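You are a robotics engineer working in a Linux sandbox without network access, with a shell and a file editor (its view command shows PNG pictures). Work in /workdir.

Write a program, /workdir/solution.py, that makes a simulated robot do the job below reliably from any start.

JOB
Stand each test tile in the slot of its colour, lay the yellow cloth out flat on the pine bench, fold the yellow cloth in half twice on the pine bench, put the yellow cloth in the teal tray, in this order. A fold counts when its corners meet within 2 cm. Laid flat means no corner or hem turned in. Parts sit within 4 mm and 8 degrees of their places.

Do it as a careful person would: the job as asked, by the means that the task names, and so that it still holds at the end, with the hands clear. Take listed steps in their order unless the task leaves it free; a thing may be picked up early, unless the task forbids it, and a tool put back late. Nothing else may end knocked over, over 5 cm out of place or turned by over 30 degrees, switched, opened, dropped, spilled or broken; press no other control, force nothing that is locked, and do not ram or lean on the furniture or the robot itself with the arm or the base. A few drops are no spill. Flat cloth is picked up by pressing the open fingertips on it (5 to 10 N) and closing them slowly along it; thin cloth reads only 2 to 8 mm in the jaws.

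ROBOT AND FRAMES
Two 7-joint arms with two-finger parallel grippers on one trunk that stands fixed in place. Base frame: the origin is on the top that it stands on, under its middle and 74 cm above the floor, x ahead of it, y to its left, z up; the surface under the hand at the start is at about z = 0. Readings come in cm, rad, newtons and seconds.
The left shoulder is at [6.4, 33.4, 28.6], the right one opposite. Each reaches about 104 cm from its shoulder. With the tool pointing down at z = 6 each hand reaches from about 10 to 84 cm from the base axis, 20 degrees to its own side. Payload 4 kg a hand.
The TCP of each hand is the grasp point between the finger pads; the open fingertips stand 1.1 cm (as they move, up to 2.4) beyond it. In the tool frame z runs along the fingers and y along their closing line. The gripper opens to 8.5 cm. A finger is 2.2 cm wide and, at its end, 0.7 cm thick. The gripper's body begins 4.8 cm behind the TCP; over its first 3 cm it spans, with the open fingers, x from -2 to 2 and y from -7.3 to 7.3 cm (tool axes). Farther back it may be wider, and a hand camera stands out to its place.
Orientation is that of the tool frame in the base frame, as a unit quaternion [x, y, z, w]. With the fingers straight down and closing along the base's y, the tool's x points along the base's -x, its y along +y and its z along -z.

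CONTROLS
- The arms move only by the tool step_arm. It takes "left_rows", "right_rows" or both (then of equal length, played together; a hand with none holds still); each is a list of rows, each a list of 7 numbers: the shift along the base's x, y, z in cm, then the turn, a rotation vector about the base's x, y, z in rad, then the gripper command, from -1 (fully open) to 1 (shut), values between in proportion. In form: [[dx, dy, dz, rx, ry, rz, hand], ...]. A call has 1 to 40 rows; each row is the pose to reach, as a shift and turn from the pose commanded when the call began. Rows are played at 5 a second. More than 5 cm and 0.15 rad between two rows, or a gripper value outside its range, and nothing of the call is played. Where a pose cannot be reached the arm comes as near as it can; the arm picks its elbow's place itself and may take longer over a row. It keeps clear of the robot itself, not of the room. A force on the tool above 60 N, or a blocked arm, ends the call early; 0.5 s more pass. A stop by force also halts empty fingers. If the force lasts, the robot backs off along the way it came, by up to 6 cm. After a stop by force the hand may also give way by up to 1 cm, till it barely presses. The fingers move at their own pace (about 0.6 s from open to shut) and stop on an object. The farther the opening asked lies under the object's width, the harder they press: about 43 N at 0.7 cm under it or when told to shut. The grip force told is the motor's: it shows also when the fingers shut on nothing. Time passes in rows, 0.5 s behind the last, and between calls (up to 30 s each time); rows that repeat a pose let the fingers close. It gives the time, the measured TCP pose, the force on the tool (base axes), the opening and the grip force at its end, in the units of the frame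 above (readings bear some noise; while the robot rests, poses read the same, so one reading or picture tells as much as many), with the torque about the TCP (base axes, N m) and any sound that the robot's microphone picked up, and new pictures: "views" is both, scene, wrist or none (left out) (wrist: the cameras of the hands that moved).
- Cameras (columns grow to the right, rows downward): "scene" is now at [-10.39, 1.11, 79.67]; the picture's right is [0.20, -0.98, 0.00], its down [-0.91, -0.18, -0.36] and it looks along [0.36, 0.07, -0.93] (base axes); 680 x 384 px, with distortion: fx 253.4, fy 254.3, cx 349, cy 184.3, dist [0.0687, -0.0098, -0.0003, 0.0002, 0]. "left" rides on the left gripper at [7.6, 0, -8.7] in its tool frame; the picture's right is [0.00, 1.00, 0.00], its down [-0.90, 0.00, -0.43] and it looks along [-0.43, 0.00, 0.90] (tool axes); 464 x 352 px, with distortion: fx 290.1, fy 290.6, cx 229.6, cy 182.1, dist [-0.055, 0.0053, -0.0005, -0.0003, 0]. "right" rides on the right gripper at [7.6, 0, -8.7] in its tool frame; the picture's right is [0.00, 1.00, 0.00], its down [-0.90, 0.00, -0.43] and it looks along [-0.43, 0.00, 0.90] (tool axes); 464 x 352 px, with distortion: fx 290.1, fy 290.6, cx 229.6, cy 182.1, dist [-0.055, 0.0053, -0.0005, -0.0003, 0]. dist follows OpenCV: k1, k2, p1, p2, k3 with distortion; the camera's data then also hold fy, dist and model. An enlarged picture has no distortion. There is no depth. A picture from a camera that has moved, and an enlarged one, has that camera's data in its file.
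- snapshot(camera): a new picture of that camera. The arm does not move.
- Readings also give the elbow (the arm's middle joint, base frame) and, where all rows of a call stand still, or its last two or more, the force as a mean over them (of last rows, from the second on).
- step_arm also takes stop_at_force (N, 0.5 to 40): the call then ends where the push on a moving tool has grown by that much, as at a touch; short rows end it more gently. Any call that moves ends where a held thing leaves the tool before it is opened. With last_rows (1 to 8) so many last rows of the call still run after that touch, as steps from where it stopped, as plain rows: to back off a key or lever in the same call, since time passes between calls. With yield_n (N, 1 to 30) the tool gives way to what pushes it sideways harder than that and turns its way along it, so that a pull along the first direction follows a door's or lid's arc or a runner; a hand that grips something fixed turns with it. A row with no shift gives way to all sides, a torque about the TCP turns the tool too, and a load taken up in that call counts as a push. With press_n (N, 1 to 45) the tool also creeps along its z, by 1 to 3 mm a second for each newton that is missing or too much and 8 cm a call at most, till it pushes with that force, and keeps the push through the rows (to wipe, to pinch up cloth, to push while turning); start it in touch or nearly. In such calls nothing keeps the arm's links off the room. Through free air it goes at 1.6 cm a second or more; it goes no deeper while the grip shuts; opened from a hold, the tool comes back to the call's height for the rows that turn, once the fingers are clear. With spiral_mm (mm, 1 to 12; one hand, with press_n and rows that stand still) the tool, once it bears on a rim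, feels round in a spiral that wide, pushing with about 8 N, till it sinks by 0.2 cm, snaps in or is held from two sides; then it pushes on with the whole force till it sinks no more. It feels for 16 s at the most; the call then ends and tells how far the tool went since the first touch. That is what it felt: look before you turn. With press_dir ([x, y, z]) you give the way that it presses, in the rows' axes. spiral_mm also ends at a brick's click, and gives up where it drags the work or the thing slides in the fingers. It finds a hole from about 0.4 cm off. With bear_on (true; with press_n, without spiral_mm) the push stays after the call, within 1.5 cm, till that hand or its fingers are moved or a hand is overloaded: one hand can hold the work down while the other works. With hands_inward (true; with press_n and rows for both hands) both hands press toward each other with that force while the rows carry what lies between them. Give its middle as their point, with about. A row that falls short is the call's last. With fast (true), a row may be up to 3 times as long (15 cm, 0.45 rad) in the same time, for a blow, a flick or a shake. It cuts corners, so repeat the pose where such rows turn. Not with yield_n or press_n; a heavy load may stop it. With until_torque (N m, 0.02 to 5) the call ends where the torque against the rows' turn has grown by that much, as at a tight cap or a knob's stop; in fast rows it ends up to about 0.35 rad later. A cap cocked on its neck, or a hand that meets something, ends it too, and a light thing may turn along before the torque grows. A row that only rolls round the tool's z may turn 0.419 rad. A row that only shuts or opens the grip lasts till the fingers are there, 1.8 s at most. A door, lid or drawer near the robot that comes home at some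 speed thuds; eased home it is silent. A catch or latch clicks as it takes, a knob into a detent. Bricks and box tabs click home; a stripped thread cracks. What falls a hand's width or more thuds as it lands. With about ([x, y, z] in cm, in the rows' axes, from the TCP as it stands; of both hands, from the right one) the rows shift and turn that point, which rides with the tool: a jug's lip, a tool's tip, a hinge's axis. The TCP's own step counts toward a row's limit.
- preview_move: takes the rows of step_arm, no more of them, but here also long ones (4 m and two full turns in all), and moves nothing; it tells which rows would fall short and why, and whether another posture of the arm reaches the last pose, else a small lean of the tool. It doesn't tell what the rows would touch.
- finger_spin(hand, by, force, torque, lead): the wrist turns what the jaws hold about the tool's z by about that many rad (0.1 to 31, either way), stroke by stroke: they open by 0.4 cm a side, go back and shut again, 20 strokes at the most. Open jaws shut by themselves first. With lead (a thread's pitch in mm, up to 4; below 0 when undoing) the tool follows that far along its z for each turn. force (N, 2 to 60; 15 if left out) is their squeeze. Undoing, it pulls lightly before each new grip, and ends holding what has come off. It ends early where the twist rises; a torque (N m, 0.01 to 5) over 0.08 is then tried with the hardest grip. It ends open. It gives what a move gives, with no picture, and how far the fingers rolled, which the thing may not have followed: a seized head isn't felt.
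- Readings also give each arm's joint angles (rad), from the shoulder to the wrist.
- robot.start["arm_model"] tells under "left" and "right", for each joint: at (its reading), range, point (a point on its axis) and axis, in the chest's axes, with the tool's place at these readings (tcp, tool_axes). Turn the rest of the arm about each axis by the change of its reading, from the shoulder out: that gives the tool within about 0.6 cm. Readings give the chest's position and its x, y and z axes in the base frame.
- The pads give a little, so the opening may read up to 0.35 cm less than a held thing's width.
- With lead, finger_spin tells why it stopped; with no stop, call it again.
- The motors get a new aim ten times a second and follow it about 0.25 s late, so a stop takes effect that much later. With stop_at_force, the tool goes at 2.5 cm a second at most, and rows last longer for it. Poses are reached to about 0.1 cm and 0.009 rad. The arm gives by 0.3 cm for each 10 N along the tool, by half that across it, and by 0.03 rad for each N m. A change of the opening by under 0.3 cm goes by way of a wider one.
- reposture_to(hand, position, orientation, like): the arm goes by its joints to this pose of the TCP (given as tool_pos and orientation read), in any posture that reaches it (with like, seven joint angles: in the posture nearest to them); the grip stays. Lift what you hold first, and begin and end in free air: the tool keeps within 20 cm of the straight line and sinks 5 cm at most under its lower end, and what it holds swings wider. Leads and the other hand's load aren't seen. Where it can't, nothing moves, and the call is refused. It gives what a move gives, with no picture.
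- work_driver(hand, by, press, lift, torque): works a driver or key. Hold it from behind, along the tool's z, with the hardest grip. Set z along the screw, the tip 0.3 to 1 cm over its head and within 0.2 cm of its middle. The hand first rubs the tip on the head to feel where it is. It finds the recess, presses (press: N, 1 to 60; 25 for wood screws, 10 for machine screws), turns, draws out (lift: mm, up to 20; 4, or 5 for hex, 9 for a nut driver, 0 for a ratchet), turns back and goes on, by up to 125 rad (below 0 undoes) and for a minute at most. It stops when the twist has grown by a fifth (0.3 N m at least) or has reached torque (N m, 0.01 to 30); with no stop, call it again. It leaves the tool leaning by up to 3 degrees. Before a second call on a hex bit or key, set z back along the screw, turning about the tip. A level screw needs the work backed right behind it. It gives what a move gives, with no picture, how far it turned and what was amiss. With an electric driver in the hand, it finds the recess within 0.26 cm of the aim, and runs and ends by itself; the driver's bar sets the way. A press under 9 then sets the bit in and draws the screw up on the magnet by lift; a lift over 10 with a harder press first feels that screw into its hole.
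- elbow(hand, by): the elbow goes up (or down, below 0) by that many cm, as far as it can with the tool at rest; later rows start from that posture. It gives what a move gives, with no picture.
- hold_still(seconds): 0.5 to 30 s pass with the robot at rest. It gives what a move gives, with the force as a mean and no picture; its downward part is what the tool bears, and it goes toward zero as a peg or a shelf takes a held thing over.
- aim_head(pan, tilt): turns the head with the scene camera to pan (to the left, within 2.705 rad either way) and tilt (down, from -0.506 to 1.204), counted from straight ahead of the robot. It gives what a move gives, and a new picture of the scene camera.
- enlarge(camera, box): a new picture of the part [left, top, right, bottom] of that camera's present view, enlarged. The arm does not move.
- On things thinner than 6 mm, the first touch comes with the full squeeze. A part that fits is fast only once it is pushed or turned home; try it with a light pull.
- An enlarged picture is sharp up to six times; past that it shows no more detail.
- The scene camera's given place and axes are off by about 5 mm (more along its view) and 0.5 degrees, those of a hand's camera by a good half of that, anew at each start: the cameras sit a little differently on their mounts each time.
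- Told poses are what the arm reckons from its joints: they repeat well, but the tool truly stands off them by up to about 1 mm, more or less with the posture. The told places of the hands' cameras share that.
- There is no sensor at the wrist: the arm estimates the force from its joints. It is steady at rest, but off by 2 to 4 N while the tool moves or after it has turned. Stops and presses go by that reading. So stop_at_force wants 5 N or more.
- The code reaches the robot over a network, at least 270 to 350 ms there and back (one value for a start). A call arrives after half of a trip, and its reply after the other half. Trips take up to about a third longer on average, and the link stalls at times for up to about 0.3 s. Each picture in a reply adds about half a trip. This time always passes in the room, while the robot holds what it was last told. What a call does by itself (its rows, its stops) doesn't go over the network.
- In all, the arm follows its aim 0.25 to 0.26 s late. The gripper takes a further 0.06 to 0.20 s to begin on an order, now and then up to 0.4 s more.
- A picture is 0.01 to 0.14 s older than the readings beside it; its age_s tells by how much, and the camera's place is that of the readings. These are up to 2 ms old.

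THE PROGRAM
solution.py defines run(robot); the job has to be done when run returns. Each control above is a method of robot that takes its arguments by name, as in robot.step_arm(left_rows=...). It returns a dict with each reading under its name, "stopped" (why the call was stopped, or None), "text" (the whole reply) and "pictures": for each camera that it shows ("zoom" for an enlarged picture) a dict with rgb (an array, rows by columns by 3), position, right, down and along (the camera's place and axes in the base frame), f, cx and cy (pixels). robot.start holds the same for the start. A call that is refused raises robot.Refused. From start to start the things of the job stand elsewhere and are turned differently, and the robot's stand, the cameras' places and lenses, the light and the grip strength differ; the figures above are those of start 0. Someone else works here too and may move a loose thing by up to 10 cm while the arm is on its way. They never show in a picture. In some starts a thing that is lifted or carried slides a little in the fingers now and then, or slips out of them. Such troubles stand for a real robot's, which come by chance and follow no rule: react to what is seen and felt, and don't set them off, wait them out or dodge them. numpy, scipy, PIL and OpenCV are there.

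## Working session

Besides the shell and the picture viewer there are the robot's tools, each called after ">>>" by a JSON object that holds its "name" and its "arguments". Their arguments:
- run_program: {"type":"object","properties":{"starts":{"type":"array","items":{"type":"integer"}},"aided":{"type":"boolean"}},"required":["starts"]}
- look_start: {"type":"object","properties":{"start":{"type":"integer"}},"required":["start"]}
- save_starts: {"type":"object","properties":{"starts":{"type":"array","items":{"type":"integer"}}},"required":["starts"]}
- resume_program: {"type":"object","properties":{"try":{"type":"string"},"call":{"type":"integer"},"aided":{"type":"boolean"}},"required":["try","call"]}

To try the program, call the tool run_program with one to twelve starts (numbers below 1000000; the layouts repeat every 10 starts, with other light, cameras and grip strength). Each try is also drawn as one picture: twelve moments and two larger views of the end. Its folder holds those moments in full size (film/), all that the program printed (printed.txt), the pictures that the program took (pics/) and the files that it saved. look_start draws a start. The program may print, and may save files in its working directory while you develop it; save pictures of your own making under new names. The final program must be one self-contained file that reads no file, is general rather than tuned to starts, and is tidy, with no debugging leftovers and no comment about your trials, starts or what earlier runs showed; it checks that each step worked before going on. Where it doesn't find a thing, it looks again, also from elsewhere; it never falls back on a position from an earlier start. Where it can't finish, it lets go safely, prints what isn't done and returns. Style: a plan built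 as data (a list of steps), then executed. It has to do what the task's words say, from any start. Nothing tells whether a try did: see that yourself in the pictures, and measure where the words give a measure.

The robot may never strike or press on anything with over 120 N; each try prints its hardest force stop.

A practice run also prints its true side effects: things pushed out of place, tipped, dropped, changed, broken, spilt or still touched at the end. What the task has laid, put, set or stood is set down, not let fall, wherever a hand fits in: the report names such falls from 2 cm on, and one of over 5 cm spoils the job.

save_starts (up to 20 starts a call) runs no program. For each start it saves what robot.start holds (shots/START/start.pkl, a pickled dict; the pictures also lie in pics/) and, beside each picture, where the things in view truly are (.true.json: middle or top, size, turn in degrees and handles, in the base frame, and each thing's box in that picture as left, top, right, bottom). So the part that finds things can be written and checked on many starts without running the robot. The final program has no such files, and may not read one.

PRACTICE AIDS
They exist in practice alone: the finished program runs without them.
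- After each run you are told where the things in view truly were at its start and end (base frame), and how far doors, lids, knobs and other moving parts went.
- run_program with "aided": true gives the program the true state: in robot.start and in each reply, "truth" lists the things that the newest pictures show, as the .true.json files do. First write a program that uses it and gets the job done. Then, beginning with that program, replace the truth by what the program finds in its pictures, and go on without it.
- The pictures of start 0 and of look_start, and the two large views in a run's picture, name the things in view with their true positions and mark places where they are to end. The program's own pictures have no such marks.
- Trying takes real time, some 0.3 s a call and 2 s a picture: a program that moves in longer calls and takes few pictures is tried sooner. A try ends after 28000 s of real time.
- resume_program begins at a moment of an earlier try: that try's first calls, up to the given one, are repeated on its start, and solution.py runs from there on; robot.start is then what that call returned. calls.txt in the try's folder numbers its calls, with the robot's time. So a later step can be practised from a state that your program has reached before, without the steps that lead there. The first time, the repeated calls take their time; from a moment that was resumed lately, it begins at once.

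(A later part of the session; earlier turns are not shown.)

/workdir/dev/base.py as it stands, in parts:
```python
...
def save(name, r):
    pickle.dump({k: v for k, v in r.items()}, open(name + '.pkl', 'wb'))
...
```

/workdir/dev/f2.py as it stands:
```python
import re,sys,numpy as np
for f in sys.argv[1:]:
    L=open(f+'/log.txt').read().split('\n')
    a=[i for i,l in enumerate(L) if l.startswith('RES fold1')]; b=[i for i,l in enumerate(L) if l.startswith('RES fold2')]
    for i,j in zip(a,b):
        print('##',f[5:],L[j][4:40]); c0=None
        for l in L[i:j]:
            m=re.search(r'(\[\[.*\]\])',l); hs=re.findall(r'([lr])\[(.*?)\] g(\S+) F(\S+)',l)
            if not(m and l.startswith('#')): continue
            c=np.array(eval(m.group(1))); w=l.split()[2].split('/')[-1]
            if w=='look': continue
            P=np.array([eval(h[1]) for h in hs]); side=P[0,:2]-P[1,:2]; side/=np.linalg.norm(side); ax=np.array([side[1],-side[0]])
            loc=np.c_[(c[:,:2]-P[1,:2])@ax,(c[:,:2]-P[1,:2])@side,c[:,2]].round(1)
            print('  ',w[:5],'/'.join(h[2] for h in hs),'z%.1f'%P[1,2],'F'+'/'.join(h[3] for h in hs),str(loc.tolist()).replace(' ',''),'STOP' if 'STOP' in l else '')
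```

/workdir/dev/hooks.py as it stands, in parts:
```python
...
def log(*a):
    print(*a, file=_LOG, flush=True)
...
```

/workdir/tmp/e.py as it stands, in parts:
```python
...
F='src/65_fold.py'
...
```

```bash
cd /workdir; for s in 2 3 6 7 8 9 11; do python3 dev/f2.py runs/032_start$s; done 2>&1 | cut -c1-200 | head -90; cat dev/xlib.py
```

```text
## 032_start2 fold2 3.0 9 spread 2.3 [[-0.8, 0.1, 
   pinch 5.02/5.05 z0.3 F-2/0 [[-13.9,-2.3,0.1],[13.5,-2.5,0.1],[12.7,-2.8,0.2],[-13.6,-2.7,0.4]] 
   pinch 0.27/0.46 z0.2 F10/9 [[-11.9,-2.5,0.1],[11.8,-2.6,0.1],[11.0,-2.7,0.3],[-11.7,-2.7,0.3]] 
   pinch 0.23/0.46 z1.8 F-3/-2 [[-11.8,-2.4,0.1],[11.7,-2.7,0.1],[10.9,-2.9,0.3],[-11.4,-2.6,0.4]] 
   carry 0.19/0.46 z14.9 F-3/0 [[-1.2,-1.8,2.4],[-0.3,-2.2,2.4],[0.1,-2.6,3.7],[-1.5,-2.5,3.3]] 
   carry 0.23/0.49 z1.0 F-3/2 [[-12.2,-2.6,0.1],[-11.8,-2.3,0.1],[-10.0,-3.3,0.1],[-11.7,-2.9,0.6]] 
   relea 4.48/4.48 z6.0 F-1/-2 [[-14.7,-2.9,0.1],[-14.4,-2.6,0.1],[-12.5,-3.4,0.1],[-14.2,-3.2,0.5]] 
## 032_start3 fold2 2.4 9 spread 2.7 [[-1.6, -0.2,
   pinch 4.95/5.02 z0.2 F0/1 [[-13.8,-1.5,0.1],[13.8,-1.5,0.1],[13.4,-2.1,0.5],[-13.8,-1.9,0.1]] 
   pinch 0.63/0.26 z0.2 F11/11 [[-11.7,-2.0,0.1],[12.0,-1.6,0.1],[11.5,-2.1,0.4],[-11.5,-2.2,0.1]] 
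   pinch 0.20/0.23 z2.0 F2/1 [[-11.6,-2.0,0.1],[11.9,-1.7,0.1],[11.4,-2.1,0.3],[-11.4,-2.2,0.1]] 
   unpin 0.20/0.23 z0.6 F0/4 [[-11.6,-2.1,0.1],[12.1,-1.5,0.1],[11.6,-2.0,0.4],[-11.4,-2.3,0.1]] 
   unpin 6.86/6.60 z-0.5 F9/10 [[-13.8,-2.3,0.1],[13.3,-1.7,0.1],[13.0,-2.0,0.5],[-13.6,-2.3,0.1]] 
   pinch 5.02/4.95 z0.3 F-0/2 [[-13.6,-1.9,0.1],[13.5,-2.0,0.1],[13.2,-2.3,0.6],[-13.5,-2.0,0.1]] 
   pinch 0.63/0.53 z0.2 F11/12 [[-11.9,-2.1,0.1],[11.9,-2.0,0.1],[11.6,-2.3,0.3],[-11.5,-2.3,0.1]] 
   pinch 0.23/0.20 z1.9 F-0/1 [[-12.2,-1.8,0.1],[11.9,-1.9,0.1],[11.6,-2.1,0.4],[-11.8,-2.0,0.1]] 
   unpin 0.23/0.20 z0.6 F0/2 [[-12.3,-1.9,0.1],[12.0,-2.0,0.1],[11.6,-2.3,0.4],[-11.8,-2.1,0.1]] 
   unpin 6.77/6.53 z-0.5 F9/9 [[-14.0,-2.0,0.1],[12.3,-3.0,0.1],[12.1,-3.0,0.7],[-13.5,-2.3,0.1]] 
   pinch 5.02/5.02 z0.3 F1/3 [[-13.4,-2.0,0.1],[12.9,-2.3,0.1],[12.8,-2.1,0.6],[-13.0,-2.1,0.1]] 
   pinch 0.79/0.20 z0.2 F14/11 [[-12.1,-2.3,0.1],[11.0,-2.3,0.1],[11.3,-2.3,0.4],[-11.4,-2.6,0.1]] 
   pinch 0.26/0.20 z2.0 F-0/2 [[-12.5,-1.7,0.1],[11.4,-2.2,0.1],[11.4,-2.2,0.3],[-11.6,-2.1,0.1]] 
   unpin 0.26/0.20 z0.6 F1/1 [[-12.5,-1.8,0.1],[11.6,-2.2,0.1],[11.6,-2.2,0.3],[-11.6,-2.2,0.1]] 
   unpin 6.47/6.53 z-0.4 F3/4 [[-14.2,-1.7,0.1],[10.5,-4.3,0.1],[10.6,-4.0,1.1],[-13.4,-2.0,0.1]] 
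   pinch 4.95/5.02 z0.3 F1/3 [[-13.2,-2.1,0.1],[11.8,-2.5,0.1],[11.9,-2.2,1.0],[-12.3,-2.3,0.1]] 
   pinch 0.69/0.59 z0.2 F13/9 [[-11.2,-2.8,0.1],[9.8,-2.3,0.1],[10.4,-2.2,0.7],[-10.3,-2.9,0.1]] 
   pinch 0.26/0.33 z2.1 F-0/-0 [[-10.5,-2.9,0.1],[9.4,-2.6,0.1],[10.1,-2.4,0.6],[-9.3,-3.0,0.1]] 
   carry 0.26/0.33 z14.8 F1/0 [[-2.4,-2.1,3.2],[-1.2,-1.3,4.5],[0.4,-1.0,3.0],[-1.7,-2.5,5.4]] 
   carry 0.26/0.40 z1.2 F7/6 [[-12.1,-2.0,0.1],[-9.6,-1.1,0.2],[-10.2,-1.1,0.1],[-9.8,-3.3,0.1]] 
   relea 4.52/4.49 z6.1 F1/-1 [[-14.5,-2.2,0.1],[-12.0,-1.3,0.1],[-12.7,-1.3,0.1],[-12.4,-3.4,0.1]] 
## 032_start6 fold2 2.4 9 spread 1.3 [[-0.2, -0.3,
   pinch 5.04/4.97 z0.2 F0/-4 [[-13.9,-2.2,0.1],[13.1,-2.4,0.5],[14.1,-2.0,0.1],[-13.4,-1.3,0.1]] 
   pinch 0.43/0.43 z0.2 F10/8 [[-11.5,-1.9,0.1],[11.3,-1.8,0.6],[12.4,-1.4,0.2],[-11.9,-1.3,0.1]] 
   pinch 0.24/0.19 z2.0 F1/-4 [[-11.9,-1.9,0.1],[11.7,-1.3,0.6],[12.7,-1.1,0.2],[-12.4,-0.9,0.2]] 
   unpin 0.24/0.19 z0.6 F2/-3 [[-12.1,-1.8,0.1],[11.7,-1.5,0.6],[12.8,-1.2,0.1],[-12.8,-0.8,0.2]] 
   unpin 6.72/6.67 z-0.5 F12/3 [[-13.1,-2.7,0.1],[13.0,-2.2,0.5],[14.1,-1.8,0.1],[-13.6,-1.8,0.2]] 
   pinch 4.99/5.04 z0.3 F1/-3 [[-13.5,-2.1,0.1],[12.9,-2.0,0.5],[14.1,-1.8,0.2],[-13.8,-1.3,0.1]] 
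   pinch 0.48/0.53 z0.2 F10/10 [[-11.7,-2.5,0.1],[10.8,-2.1,0.5],[12.1,-2.1,0.2],[-11.9,-1.9,0.1]] 
   pinch 0.19/0.19 z1.8 F-0/-4 [[-11.8,-1.9,0.2],[9.6,-2.0,0.4],[12.2,-1.7,0.3],[-12.2,-1.3,0.2]] 
   unpin 0.19/0.19 z0.6 F2/-2 [[-11.8,-1.8,0.1],[9.0,-0.5,0.6],[12.1,-1.7,0.1],[-12.2,-1.2,0.1]] 
   unpin 6.55/6.60 z-0.5 F5/7 [[-13.5,-2.5,0.1],[12.8,-1.2,0.3],[13.4,-1.6,0.2],[-13.9,-1.9,0.1]] 
   pinch 5.04/5.04 z0.3 F0/-2 [[-13.1,-2.2,0.1],[13.4,-1.7,0.3],[13.9,-2.0,0.3],[-13.6,-1.5,0.1]] 
   pinch 0.41/0.24 z0.2 F10/10 [[-11.8,-1.9,0.1],[11.3,-1.9,0.3],[11.8,-2.4,0.2],[-12.0,-1.3,0.1]] 
   pinch 0.19/0.24 z1.9 F0/-3 [[-11.9,-1.5,0.1],[11.3,-1.9,0.4],[11.8,-2.2,0.2],[-12.2,-1.0,0.1]] 
   unpin 0.19/0.24 z0.6 F3/-4 [[-11.9,-1.8,0.1],[11.5,-1.8,0.4],[12.0,-2.2,0.2],[-12.2,-1.2,0.1]] 
   unpin 6.67/6.55 z-0.4 F7/-1 [[-13.3,-2.3,0.1],[13.3,-1.6,0.3],[13.7,-2.1,0.2],[-13.4,-1.8,0.1]] 
   pinch 4.99/5.04 z0.3 F-1/-3 [[-13.2,-2.2,0.1],[12.9,-1.6,0.3],[13.3,-2.0,0.1],[-13.5,-1.6,0.1]] 
   pinch 0.43/0.55 z0.2 F9/8 [[-11.5,-2.0,0.1],[11.4,-2.1,0.4],[11.8,-2.7,0.2],[-11.6,-1.6,0.1]] 
   pinch 0.19/0.24 z2.0 F-0/-3 [[-11.7,-1.8,0.2],[11.3,-1.9,0.4],[11.8,-2.3,0.2],[-11.9,-1.3,0.1]] 
   unpin 0.19/0.24 z0.7 F-0/-2 [[-11.8,-1.9,0.1],[11.5,-1.8,0.4],[11.9,-2.2,0.1],[-12.0,-1.4,0.1]] 
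   unpin 6.60/6.60 z-0.5 F9/11 [[-13.4,-1.8,0.1],[13.4,-2.2,0.3],[13.8,-2.6,0.3],[-13.5,-1.4,0.1]] 
   pinch 5.04/4.99 z0.3 F0/-4 [[-13.4,-2.3,0.1],[13.4,-1.6,0.3],[13.7,-2.0,0.3],[-13.6,-1.9,0.1]] 
   pinch 0.24/0.36 z0.2 F10/9 [[-11.7,-2.6,0.1],[11.6,-1.6,0.4],[12.0,-2.1,0.3],[-11.9,-2.3,0.1]] 
   pinch 0.24/0.36 z1.9 F1/-4 [[-11.6,-2.2,0.2],[11.3,-1.6,0.3],[11.7,-2.1,0.3],[-11.9,-1.7,0.1]] 
   carry 0.24/0.36 z14.9 F-1/-4 [[-2.5,-2.4,3.7],[-0.4,-1.5,3.0],[-0.9,-2.1,2.6],[-2.0,-1.6,2.8]] 
   carry 0.29/0.41 z1.1 F3/0 [[-11.9,-2.4,0.4],[-10.8,-2.2,0.1],[-11.9,-2.1,0.1],[-12.1,-2.0,0.4]] 
   relea 4.56/4.56 z6.0 F-0/-2 [[-14.4,-2.4,0.4],[-13.3,-2.1,0.1],[-14.4,-2.0,0.1],[-14.6,-1.9,0.4]] 
## 032_start7 fold2 2.4 13 spread 1.9 [[-0.6, -0.1
   pinch 4.92/5.00 z0.3 F0/2 [[-13.8,-1.3,0.7],[13.3,-1.3,0.1],[13.8,-2.0,0.1],[-13.5,-1.7,0.7]] 
   pinch 0.24/0.40 z0.2 F15/15 [[-12.0,-1.7,0.6],[11.6,-1.5,0.1],[11.8,-2.0,0.2],[-11.5,-1.8,0.7]] 
   pinch 0.24/0.28 z1.9 F-2/1 [[-11.8,-1.5,0.7],[11.5,-1.6,0.2],[11.6,-2.1,0.2],[-11.3,-1.6,0.7]] 
   carry 0.24/0.28 z14.8 F-1/1 [[-2.7,-1.6,2.7],[0.4,-0.3,2.0],[0.8,-1.9,2.8],[-2.7,-2.2,3.5]] 
   carry 0.24/0.44 z1.0 F5/4 [[-12.6,-1.2,0.9],[-12.6,-0.4,0.1],[-11.0,-1.6,0.1],[-11.6,-1.7,0.7]] 
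   relea 4.48/4.48 z6.1 F-0/0 [[-15.1,-1.3,0.8],[-15.1,-0.4,0.1],[-13.6,-1.6,0.1],[-14.2,-1.7,0.7]] 
## 032_start8 fold2 3.0 9 spread 2.1 [[1.1, -0.6, 
   pinch 5.00/4.96 z0.3 F-0/2 [[14.0,-2.7,0.4],[13.7,-2.1,0.1],[-14.0,-2.0,0.1],[-13.7,-2.7,0.3]] 
   pinch 0.28/0.32 z0.2 F12/11 [[12.4,-2.4,0.4],[12.3,-2.1,0.1],[-11.7,-3.5,0.1],[-11.2,-3.4,0.3]] 
   pinch 0.28/0.28 z2.0 F-2/1 [[12.0,-3.0,0.5],[11.9,-2.6,0.1],[-11.7,-3.3,0.1],[-11.3,-3.2,0.3]] 
   carry 0.28/0.28 z14.8 F-0/3 [[1.1,-2.7,3.0],[0.3,-2.2,2.8],[0.0,-1.8,2.2],[-3.4,-3.3,4.9]] 
   carry 0.32/0.40 z1.0 F4/5 [[-10.5,-3.2,0.1],[-11.8,-2.0,0.3],[-12.4,-2.5,0.4],[-11.4,-2.8,0.5]] 
   relea 4.52/4.48 z6.0 F0/1 [[-13.3,-3.0,0.1],[-14.7,-1.7,0.3],[-15.2,-2.2,0.4],[-14.3,-2.5,0.5]] 
## 032_start9 fold2 2.4 9 spread 2.4 [[0.7, 1.0, 0
   pinch 5.04/4.96 z0.3 F2/-0 [[13.4,0.1,0.1],[13.8,-0.6,0.1],[-13.7,-1.6,0.9],[-13.4,-0.8,0.1]] 
   pinch 0.44/0.40 z0.2 F13/10 [[11.6,0.3,0.1],[11.7,-0.6,0.1],[-11.9,-1.4,0.7],[-11.7,-0.7,0.1]] 
   pinch 0.21/0.40 z1.8 F1/-2 [[11.2,0.7,0.1],[11.5,-0.2,0.1],[-11.9,-0.9,0.8],[-11.7,-0.2,0.1]] 
   carry 0.21/0.36 z14.8 F0/-3 [[0.6,0.7,3.2],[1.7,-0.7,2.8],[-2.2,-0.5,3.6],[0.7,1.0,3.0]] 
   carry 0.21/0.40 z1.1 F3/3 [[-10.6,1.3,0.2],[-10.9,-0.3,0.1],[-12.0,-0.4,0.7],[-11.9,0.8,0.1]] 
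   relea 4.47/4.56 z6.1 F0/-2 [[-13.2,1.3,0.2],[-13.5,-0.3,0.1],[-14.5,-0.6,0.8],[-14.4,0.7,0.1]] 
## 032_start11 fold2 3.0 9 spread 2.1 [[-0.1, 0.9, 
   pinch 5.04/5.04 z0.3 F-1/3 [[14.2,-1.5,0.1],[-13.0,-2.6,0.1],[-12.9,-3.0,0.2],[14.0,-2.2,0.2]] 
   pinch 0.72/0.58 z0.2 F12/10 [[12.2,-2.0,0.1],[-11.5,-2.7,0.1],[-11.3,-3.1,0.2],[12.1,-2.2,0.2]] 
   pinch 0.25/0.58 z2.0 F-1/3 [[11.8,-2.5,0.1],[-11.5,-2.3,0.1],[-11.4,-2.6,0.2],[11.6,-2.7,0.3]] 
   carry 0.25/0.36 z14.8 F1/1 [[0.2,-1.4,2.4],[-1.0,-1.4,2.6],[-1.6,-2.7,3.8],[0.7,-2.1,2.6]] 
   carry 0.25/0.43 z1.1 F3/8 [[-11.5,0.1,0.2],[-12.0,-0.2,0.2],[-11.4,-2.0,0.4],[-10.7,-1.1,0.1]] 
   relea 4.46/4.57 z6.0 F1/2 [[-14.1,-0.0,0.1],[-14.7,-0.4,0.2],[-14.0,-2.1,0.4],[-13.3,-1.1,0.1]] 
MAXTRY, LENGTHWISE, TUG_ORDER, STOW = 11, 1.5, 1, 0
def quick_job(robot, y):
    job = Job.__new__(Job); job.rig = Rig(robot); job.rest = job.tiles_at = job.tray_home = None
    job.place = np.array([WORK_X, y]); job.last_seen = {'cloth': job.place.copy(), 'tray': None}
    return job
def defects():
    c = true_corners()[:, :2]
    s = [length(c[i] - c[(i + 1) % 4]) for i in range(4)]
    return [round(float(SIDE * 2 ** .5 - length(c[i] - c[(i + 2) % 4])), 1) for i in range(2)], np.round(SIDE - np.array(s), 1).tolist(), true_corners()[:, 2].tolist(), _TRUTH['yellow cloth']['lies_open']
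def up(job, hands, z=HOVER_Z):
    job.rig.move({h: altered(job.rig.aim[h], z=z) for h in hands}, views='wrist')
def rub(job, strokes, force, speed=0.6):
    """strokes: hand -> (start pose, end pose)"""
    rig = job.rig
    rig.travel({h: altered(a, z=5) for h, (a, b) in strokes.items()})
    rig.move({h: altered(a, z=0.6 - tip_shortfall(a[6]) + length(a[4:6])) for h, (a, b) in strokes.items()}, step=2.5)
    n = int(max(max(length(b[:2] - a[:2]), abs(b[6] - a[6])) for a, b in strokes.values()) / speed) + 3
    shares = np.r_[np.zeros(5), np.linspace(0, 1, n), 1]
    rig.play({h: [altered(a + s * (b - a), z=rig.aim[h][2]) for s in shares] for h, (a, b) in strokes.items()}, press_n=force, press_dir=[0, 0, -1])
    up(job, list(strokes))
def bear(job, hand, p, force):
    rig = job.rig
    rig.travel({hand: altered(p, z=5)}); rig.move({hand: altered(p, z=0.6 + length(p[4:6]))}, step=2.5)
    rig.play({hand: [rig.aim[hand]] * 6}, press_n=force, press_dir=[0, 0, -1], bear_on=True)
_SHOTS = []
def shot(job, name, hands=HANDS):
    row = []
    for h in hands:
        im = job.rig.call('snapshot', camera=h)['pictures'][h]['rgb'][110:330, 100:364].copy()
        cv2.putText(im, h[0] + ' ' + name, (3, 14), 0, 0.5, (255, 255, 255), 1); row.append(im)
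    _SHOTS.append(np.vstack(row)); n = 6
    rows = [np.hstack((_SHOTS[i:i + n] + [_SHOTS[0] * 0] * n)[:n]) for i in range(0, len(_SHOTS), n)]
    cv2.imwrite('shots.png', np.vstack(rows)[..., ::-1]); log('SHOT', name, true_corners().tolist())
def hem_grips(job, cloth, side, a=1.65, b=2.85, gap=4.0):
    middle, axis, sizes = cloth.rectangle(); grips = {}
    for s, hand in zip((1, -1), HANDS):
        xy = middle + side * axis * (sizes[0] / 2 - a) + s * across(axis) * (sizes[1] / 2 - b)
        grips[hand] = min(grip_options(hand, xy, across(axis), gap), key=lambda o: o[0] + 0.5 * abs(o[1][3] - PI))[1]
    hold = Hold(job, cloth, grips, True); hold.way = side; hold.hang = SIDE
    return hold
def local(grips):
    P = np.array([grips[h][:2] for h in HANDS]); side = unit(P[0] - P[1]); c = true_corners()
    return np.c_[(c[:, :2] - P[1]) @ -across(side), (c[:, :2] - P[1]) @ side, c[:, 2]].round(1).tolist()
def open_pressed(job, gap, force=12):
    rig = job.rig
    rig.move({h: altered(rig.aim[h], z=0.5 + length(rig.aim[h][4:6])) for h in HANDS}, step=1.5, despite_loss=True)
    rig.play({h: [altered(rig.aim[h], gap=gap * s) for s in np.r_[np.zeros(5), np.linspace(0, 1, 8)[1:]]] for h in HANDS}, press_n=force)
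    up(job, HANDS)
```

```bash
cd /workdir; for s in 2 8 9 11; do echo == $s; grep -n "RES fold2" -B3 -A22 runs/032_start$s/log.txt | grep -E "^[0-9]+-(#|==)" | cut -c1-110 | head -8; ls runs/032_start$s/pics | grep png | tail -12 | tr '\n' ' '; done; cat dev/draw.py
```

```text
== 2
122-#75 240.8 lay_by_crease/release l[33.92, -12.42, 5.97, 4.71, 0.05, 0.35] g4.48 F-1 r[33.99, -21.87, 6.0, 1
123-#76 244.2 find/look l[43.0, 14.94, 21.94, 4.27, -0.0, -0.0] g3.99 F-3 r[33.94, -11.09, 41.08, 1.57, -0.0, 
124-== cloth 11 t 244.2 [ 25.5 -18. ] [14.4 14.2] misfit [1.3  0.11] open 0.26 sides [0.4, 2.1, 1.8, 0.7] diag
126-#77 246.3 find/look l[43.03, 13.86, 22.0, 4.25, -0.0, -0.0] g3.99 F-3 r[34.07, -12.02, 41.14, 1.57, -0.0, 
127-== cloth 12 t 246.3 [ 25.5 -18.1] [14.4 14.3] misfit [1.37 0.11] open 0.26 sides [0.4, 2.1, 1.8, 0.7] diag
128-#78 249.7 find/look l[42.96, 12.0, 21.97, 4.22, 0.0, 0.0] g3.99 F-2 r[45.67, -36.22, 41.21, 1.57, -0.0, 0.
129-== tray [ 45.75 -42.18] 0.0 [18.9 18.8] [45.6, -42.1, 1.3] 90.0
130-#79 257.1 hover/unwind  
107_left.png 107_right.png 110_left.png 110_right.png 115_left.png 115_right.png 117_left.png 117_right.png 119_left.png 119_right.png 126_left.png 126_right.png == 8
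313-#142 459.5 find/look l[43.02, 11.95, 22.02, 4.21, 0.0, -0.0] g4.08 F1 r[33.98, -28.13, 41.11, 1.57, 0.0, 0
314-== cloth 18 t 459.5 [ 25.7 -34.7] [14.6 14. ] misfit [0.9  0.07] open 0.26 sides [1.9, 0.7, 1.0, 1.2] diag
318-#143 461.7 find/look l[43.01, 12.04, 21.96, 4.21, -0.01, -0.0] g4.08 F1 r[33.99, -28.59, 41.15, 1.57, -0.0
319-== cloth 19 t 461.7 [ 25.7 -34.8] [14.5 14. ] misfit [0.86 0.07] open 0.26 sides [1.9, 0.7, 1.0, 1.2] diag
322-#144 465.0 find/look l[43.03, 11.99, 21.99, 4.21, 0.0, 0.01] g4.08 F1 r[45.89, -52.22, 41.16, 1.57, 0.0, 0
323-== tray [ 45.92 -58.21] 6.1 [18.8 18.8] [46.0, -58.3, 1.3] 96.0
326-#145 469.5 slide_tray/hover l[43.04, 12.01, 22.09, 4.21, 0.0, 0.0] g4.08 F0 r[46.9, -67.42, 10.48, 3.25, 0
329-#146 471.5 return_tray/slide_tray r[46.95, -67.51, 1.05, 3.25, -0.0, 0.0] g3.40 F1  
182_left.png 182_right.png 183_left.png 183_right.png 189_left.png 189_right.png 190_left.png 190_right.png 193_left.png 193_right.png 199_left.png 199_right.png == 9
137-#87 300.9 lay_by_crease/release l[33.96, -12.66, 5.99, 4.72, 0.05, 0.35] g4.47 F0 r[34.0, -22.49, 6.09, 1.
138-#88 304.8 find/look l[42.97, 14.37, 21.99, 4.26, 0.01, 0.0] g3.99 F1 r[33.94, -11.55, 41.04, 1.57, 0.0, 0.
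139-== cloth 12 t 304.8 [ 27.  -17.3] [14.1 14.5] misfit [1.12 0.09] open 0.26 sides [1.6, 1.3, 1.5, 1.3] diag
141-== cloth 13 t 304.8 [ 27.  -17.3] [14.1 14.5] misfit [1.1  0.09] open 0.26 sides [1.6, 1.3, 1.5, 1.3] diag
142-#89 308.3 find/look l[43.0, 11.98, 22.01, 4.22, -0.0, 0.0] g3.99 F1 r[46.05, -37.34, 41.21, 1.57, 0.0, 0.3
143-== tray [ 46.65 -43.44] 2.6 [19.  18.9] [46.6, -43.4, 1.3] 92.0
144-#90 315.8 hover/unwind  
146-#91 317.8 slide_tray/hover l[43.0, 11.98, 22.02, 4.21, -0.0, 0.0] g3.99 F1 r[47.11, -52.75, 10.54, 3.19, 0
121_left.png 121_right.png 123_left.png 123_right.png 129_left.png 129_right.png 130_left.png 130_right.png 132_left.png 132_right.png 139_left.png 139_right.png == 11
210-#88 297.1 find/look l[43.02, 11.98, 21.98, 4.21, 0.0, -0.0] g3.96 F1 r[34.01, -23.65, 41.11, 1.57, 0.01, 0
211-== cloth 12 t 297.1 [ 26.4 -30. ] [13.9 15. ] misfit [0.92 0.21] open 0.26 sides [0.7, 1.8, 1.3, 1.4] diag
215-#89 299.3 find/look l[42.89, 12.05, 21.98, 4.21, 0.0, -0.0] g3.96 F1 r[34.06, -24.07, 41.14, 1.57, -0.0, 0
216-== cloth 13 t 299.3 [ 26.5 -30. ] [14.1 15. ] misfit [1.05 0.18] open 0.26 sides [0.7, 1.8, 1.3, 1.4] diag
219-#90 302.8 find/look l[43.06, 12.02, 22.09, 4.21, -0.0, 0.0] g3.96 F1 r[45.98, -51.71, 41.17, 1.57, -0.0, 0
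220-== tray [ 46.62 -57.59] 3.8 [18.8 18.8] [46.6, -57.7, 1.3] 93.0
223-#91 307.3 slide_tray/hover l[42.95, 11.98, 21.92, 4.21, -0.0, 0.0] g3.96 F0 r[47.16, -66.8, 10.52, 3.2, -0
226-#92 309.4 return_tray/slide_tray r[47.34, -66.95, 1.02, 3.21, 0.0, 0.0] g3.46 F2  
121_left.png 121_right.png 122_left.png 122_right.png 128_left.png 128_right.png 129_left.png 129_right.png 132_left.png 132_right.png 139_left.png 139_right.png def draw_patch(pic, cloth, doubtful=(), true=None, half=25):
    c = cloth.middle; res = 0.125
    X, Y = np.meshgrid(np.arange(c[0] + half, c[0] - half, -res), np.arange(c[1] + half, c[1] - half, -res), indexing='ij')
    uv = project(pic, np.dstack([X, Y, np.full_like(X, 0.2)])).astype(np.float32)
    im = np.ascontiguousarray(cv2.remap(pic['rgb'], uv[..., 0], uv[..., 1], cv2.INTER_CUBIC)[..., ::-1])
    px = lambda p: (int(round((c[1] + half - p[1]) / res)), int(round((c[0] + half - p[0]) / res)))
    for p in cloth.outline[::4]: im[min(max(px(p)[1], 0), len(im) - 1), min(max(px(p)[0], 0), len(im) - 1)] = (255, 0, 0)
    for k in corners_of(cloth):
        cv2.putText(im, '%.1f' % k.trueness, px(k.at), 0, 0.4, (255, 255, 255), 1)
    for i, (m, _, a, b) in enumerate(pairs_of(cloth, doubtful)[:2]):
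        cv2.line(im, px(a.at), px(b.at), (0, 0, 255) if i == 0 else (255, 128, 0), 1); cv2.putText(im, '%.2f' % m, px((a.at + b.at) / 2), 0, 0.45, (0, 0, 255), 1)
    for i, p in enumerate(true if true is not None else []): cv2.circle(im, px(p), 4, (0, 160, 0), 1)
    r = cloth.rectangle()
    cv2.putText(im, 'A%.2f %.1fx%.1f mis %.1f %.1f %s' % (cloth.area / SIDE ** 2, *r[2], Quadrangle(cloth).bluntness, Quadrangle(cloth).waviness, '' if cloth.whole else 'CUT'), (3, len(im) - 5), 0, 0.5, (255, 255, 255), 1)
    return im
```

```bash
cd /workdir; python3 - <<'E'
from PIL import Image
import glob
rows=[]
sets={2:['110_left','110_right','115_left','115_right'],11:['129_left','129_right','132_left','132_right'],9:['130_left','130_right','132_left','132_right']}
W=Image.new('RGB',(464*4,352*3))
for r,(s,l) in enumerate(sets.items()):
    for c,n in enumerate(l): W.paste(Image.open(f'runs/032_start{s}/pics/{n}.png'),(464*c,352*r))
W.save('tmp/a.png')
E
```

```text
(no output)
```

View /workdir/tmp/a.png

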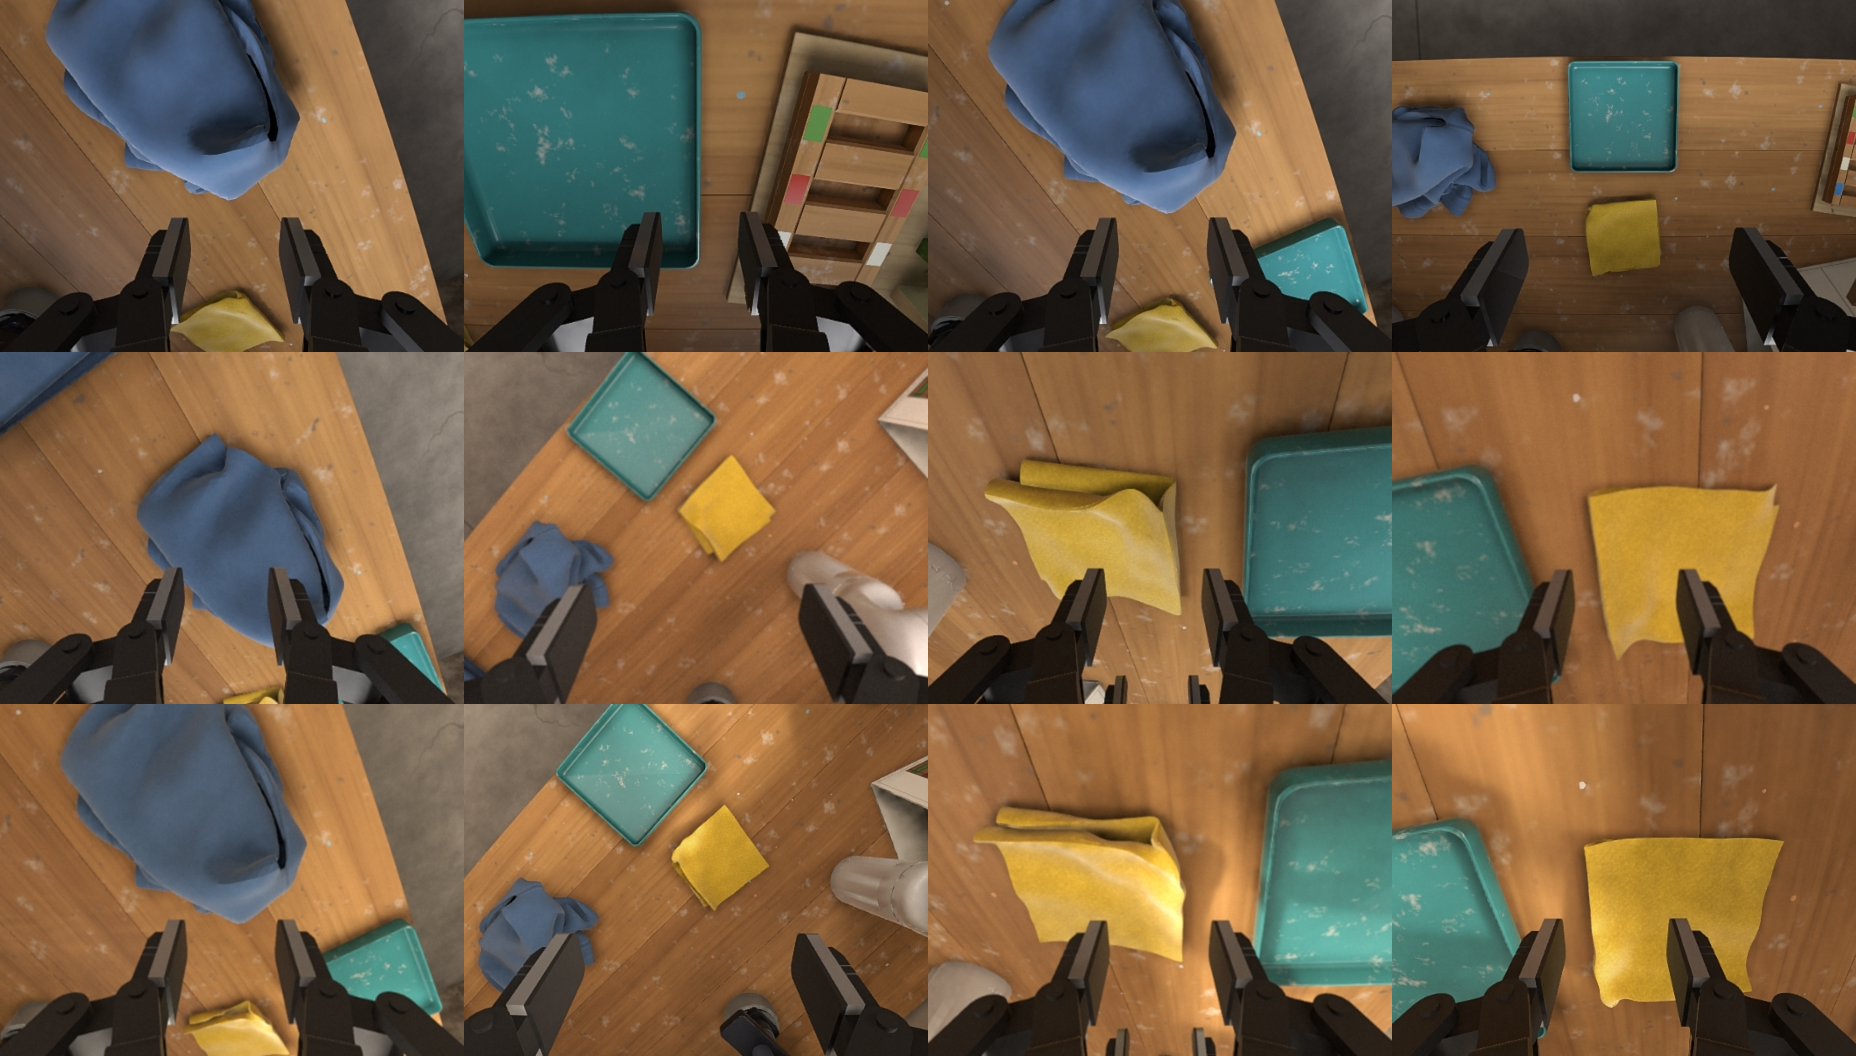

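```bash
cd /workdir
cat > dev/f3.py <<'E'
import re,sys,numpy as np
def parse(l):
    m=re.search(r'(\[\[.*\]\])',l); hs=re.findall(r'([lr])\[(.*?)\] g(\S+) F(\S+)',l)
    return (np.array(eval(m.group(1))),np.array([eval(h[1]) for h in hs]),hs,l.split()[2].split('/')[-1]) if m and l.startswith('#') else None
for f in sys.argv[1:]:
    L=open(f+'/log.txt').read().split('\n')
    f1=[i for i,l in enumerate(L) if l.startswith('RES fold1')][0]; f2=[i for i,l in enumerate(L) if l.startswith('RES fold2')][0]
    # roles
    pin=[p for p in map(parse,L[:f1]) if p and p[3]=='pinch'][-3]; c,P=pin[:2]; side=P[0,:2]-P[1,:2]; inner=(c[:,:2]-P[1,:2])@[side[1],-side[0]]>0
    pin=[p for p in map(parse,L[f1:f2]) if p and p[3]=='pinch'][-3]; c,P=pin[:2]; side=P[0,:2]-P[1,:2]; bottom=(c[:,:2]-P[1,:2])@[side[1],-side[0]]>0
    o=[int(np.flatnonzero((bottom==b)&(inner==i))[0]) for b,i in ((1,0),(1,1),(0,1),(0,0))]
    print('##',f[5:],'BO BI TI TO',o); last=None
    for p in map(parse,L[f2-4:]):
        if not p: continue
        c=p[0][o]; r=(c[:,:2]-c[:,:2].mean(0)).round(1)
        if last is not None and np.abs(r-last).max()<.25: continue
        last=r
        print('  ',p[3][:5],'/'.join(h[2] for h in p[2]),'z%.1f'%p[1][-1,2],c.mean(0).round(1).tolist(),str(r.tolist()).replace(' ',''))
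E
for s in 2 3 6 7 8 9 11; do python3 dev/f3.py runs/032_start$s; done 2>&1 | cut -c1-200
```

```text
## 032_start2 BO BI TI TO [2, 1, 0, 3]
   carry 0.23/0.49 z1.0 [20.0, -24.6, 0.2] [[1.4,-0.5],[-0.4,0.5],[-0.8,0.2],[-0.3,-0.1]]
   pinch 0.15/0.61 z2.2 [19.1, -25.1, 0.2] [[1.1,-0.2],[-0.5,0.4],[-0.6,-0.1],[-0.1,-0.2]]
   carry 0.15/0.61 z1.6 [42.6, -24.3, 0.6] [[0.8,0.1],[-0.2,0.4],[-0.4,-0.1],[-0.1,-0.3]]
## 032_start3 BO BI TI TO [2, 1, 0, 3]
   carry 0.26/0.40 z1.2 [21.2, -20.6, 0.1] [[0.2,0.8],[0.8,0.8],[-1.7,-0.1],[0.6,-1.4]]
   pinch 0.26/0.49 z0.2 [20.8, -21.8, 0.1] [[-0.2,0.9],[0.6,0.8],[-1.4,-0.4],[1.1,-1.3]]
   carry 0.26/0.36 z1.6 [44.6, -21.4, 0.5] [[-0.4,0.8],[0.9,0.5],[-1.1,-0.2],[0.8,-0.9]]
## 032_start6 BO BI TI TO [1, 2, 3, 0]
   carry 0.29/0.41 z1.1 [19.7, -24.8, 0.2] [[0.9,-0.0],[-0.2,0.1],[-0.4,0.2],[-0.2,-0.2]]
   pinch 0.29/0.96 z0.3 [19.5, -25.6, 0.2] [[0.7,0.1],[-0.4,0.1],[-0.5,0.2],[0.1,-0.3]]
   pinch 0.29/0.36 z2.2 [19.3, -25.8, 0.3] [[0.4,0.2],[-0.6,0.3],[-0.5,0.2],[0.7,-0.6]]
   carry 0.29/0.36 z1.6 [43.3, -25.7, 0.7] [[-0.1,0.4],[-0.7,0.2],[-0.7,0.3],[1.6,-1.1]]
## 032_start7 BO BI TI TO [2, 1, 0, 3]
   carry 0.24/0.44 z1.0 [19.4, -22.5, 0.4] [[0.9,-0.4],[-0.6,0.8],[-0.6,0.0],[0.4,-0.5]]
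   draw_ 2.40/2.40 z8.0 [41.8, -22.4, 0.9] [[0.9,-0.5],[-0.9,0.6],[-0.6,0.1],[0.5,-0.3]]
## 032_start8 BO BI TI TO [0, 1, 2, 3]
   look 4.08/8.53 z41.1 [19.5, -41.2, 0.3] [[1.1,-0.6],[-0.3,0.6],[-0.8,0.1],[0.1,-0.1]]
   pinch 0.80/0.64 z0.3 [18.7, -41.0, 0.4] [[0.9,-0.7],[-0.4,0.6],[-1.0,0.3],[0.4,-0.3]]
   pinch 0.32/0.28 z2.1 [19.1, -40.8, 0.5] [[0.7,-1.1],[-0.4,0.5],[-0.8,0.6],[0.6,0.0]]
   carry 0.32/0.28 z1.9 [44.0, -41.0, 0.9] [[0.7,-1.5],[-0.3,-0.1],[-0.7,1.0],[0.2,0.6]]
## 032_start9 BO BI TI TO [1, 0, 3, 2]
   carry 0.21/0.40 z1.1 [20.0, -22.2, 0.3] [[0.5,-0.7],[0.8,0.9],[-0.5,0.4],[-0.6,-0.8]]
   pinch 0.36/0.53 z0.2 [20.0, -22.2, 0.2] [[0.1,-0.8],[0.5,1.1],[-0.4,0.6],[-0.2,-1.0]]
   pinch 0.32/0.32 z1.9 [19.5, -21.8, 0.2] [[-0.1,-0.6],[0.3,1.2],[-0.3,0.6],[0.1,-1.2]]
   carry 0.32/0.32 z1.6 [44.6, -23.0, 0.6] [[-0.2,-0.5],[-0.1,1.5],[-0.4,0.7],[0.8,-1.9]]
## 032_start11 BO BI TI TO [3, 0, 1, 2]
   look 3.96/8.53 z41.1 [19.8, -35.2, 0.2] [[0.7,-0.2],[-0.1,0.9],[-0.7,0.5],[0.0,-1.2]]
   carry 0.25/0.36 z1.9 [43.9, -35.9, 0.5] [[-0.0,0.4],[-0.3,0.9],[-0.1,0.2],[0.5,-1.5]]
```

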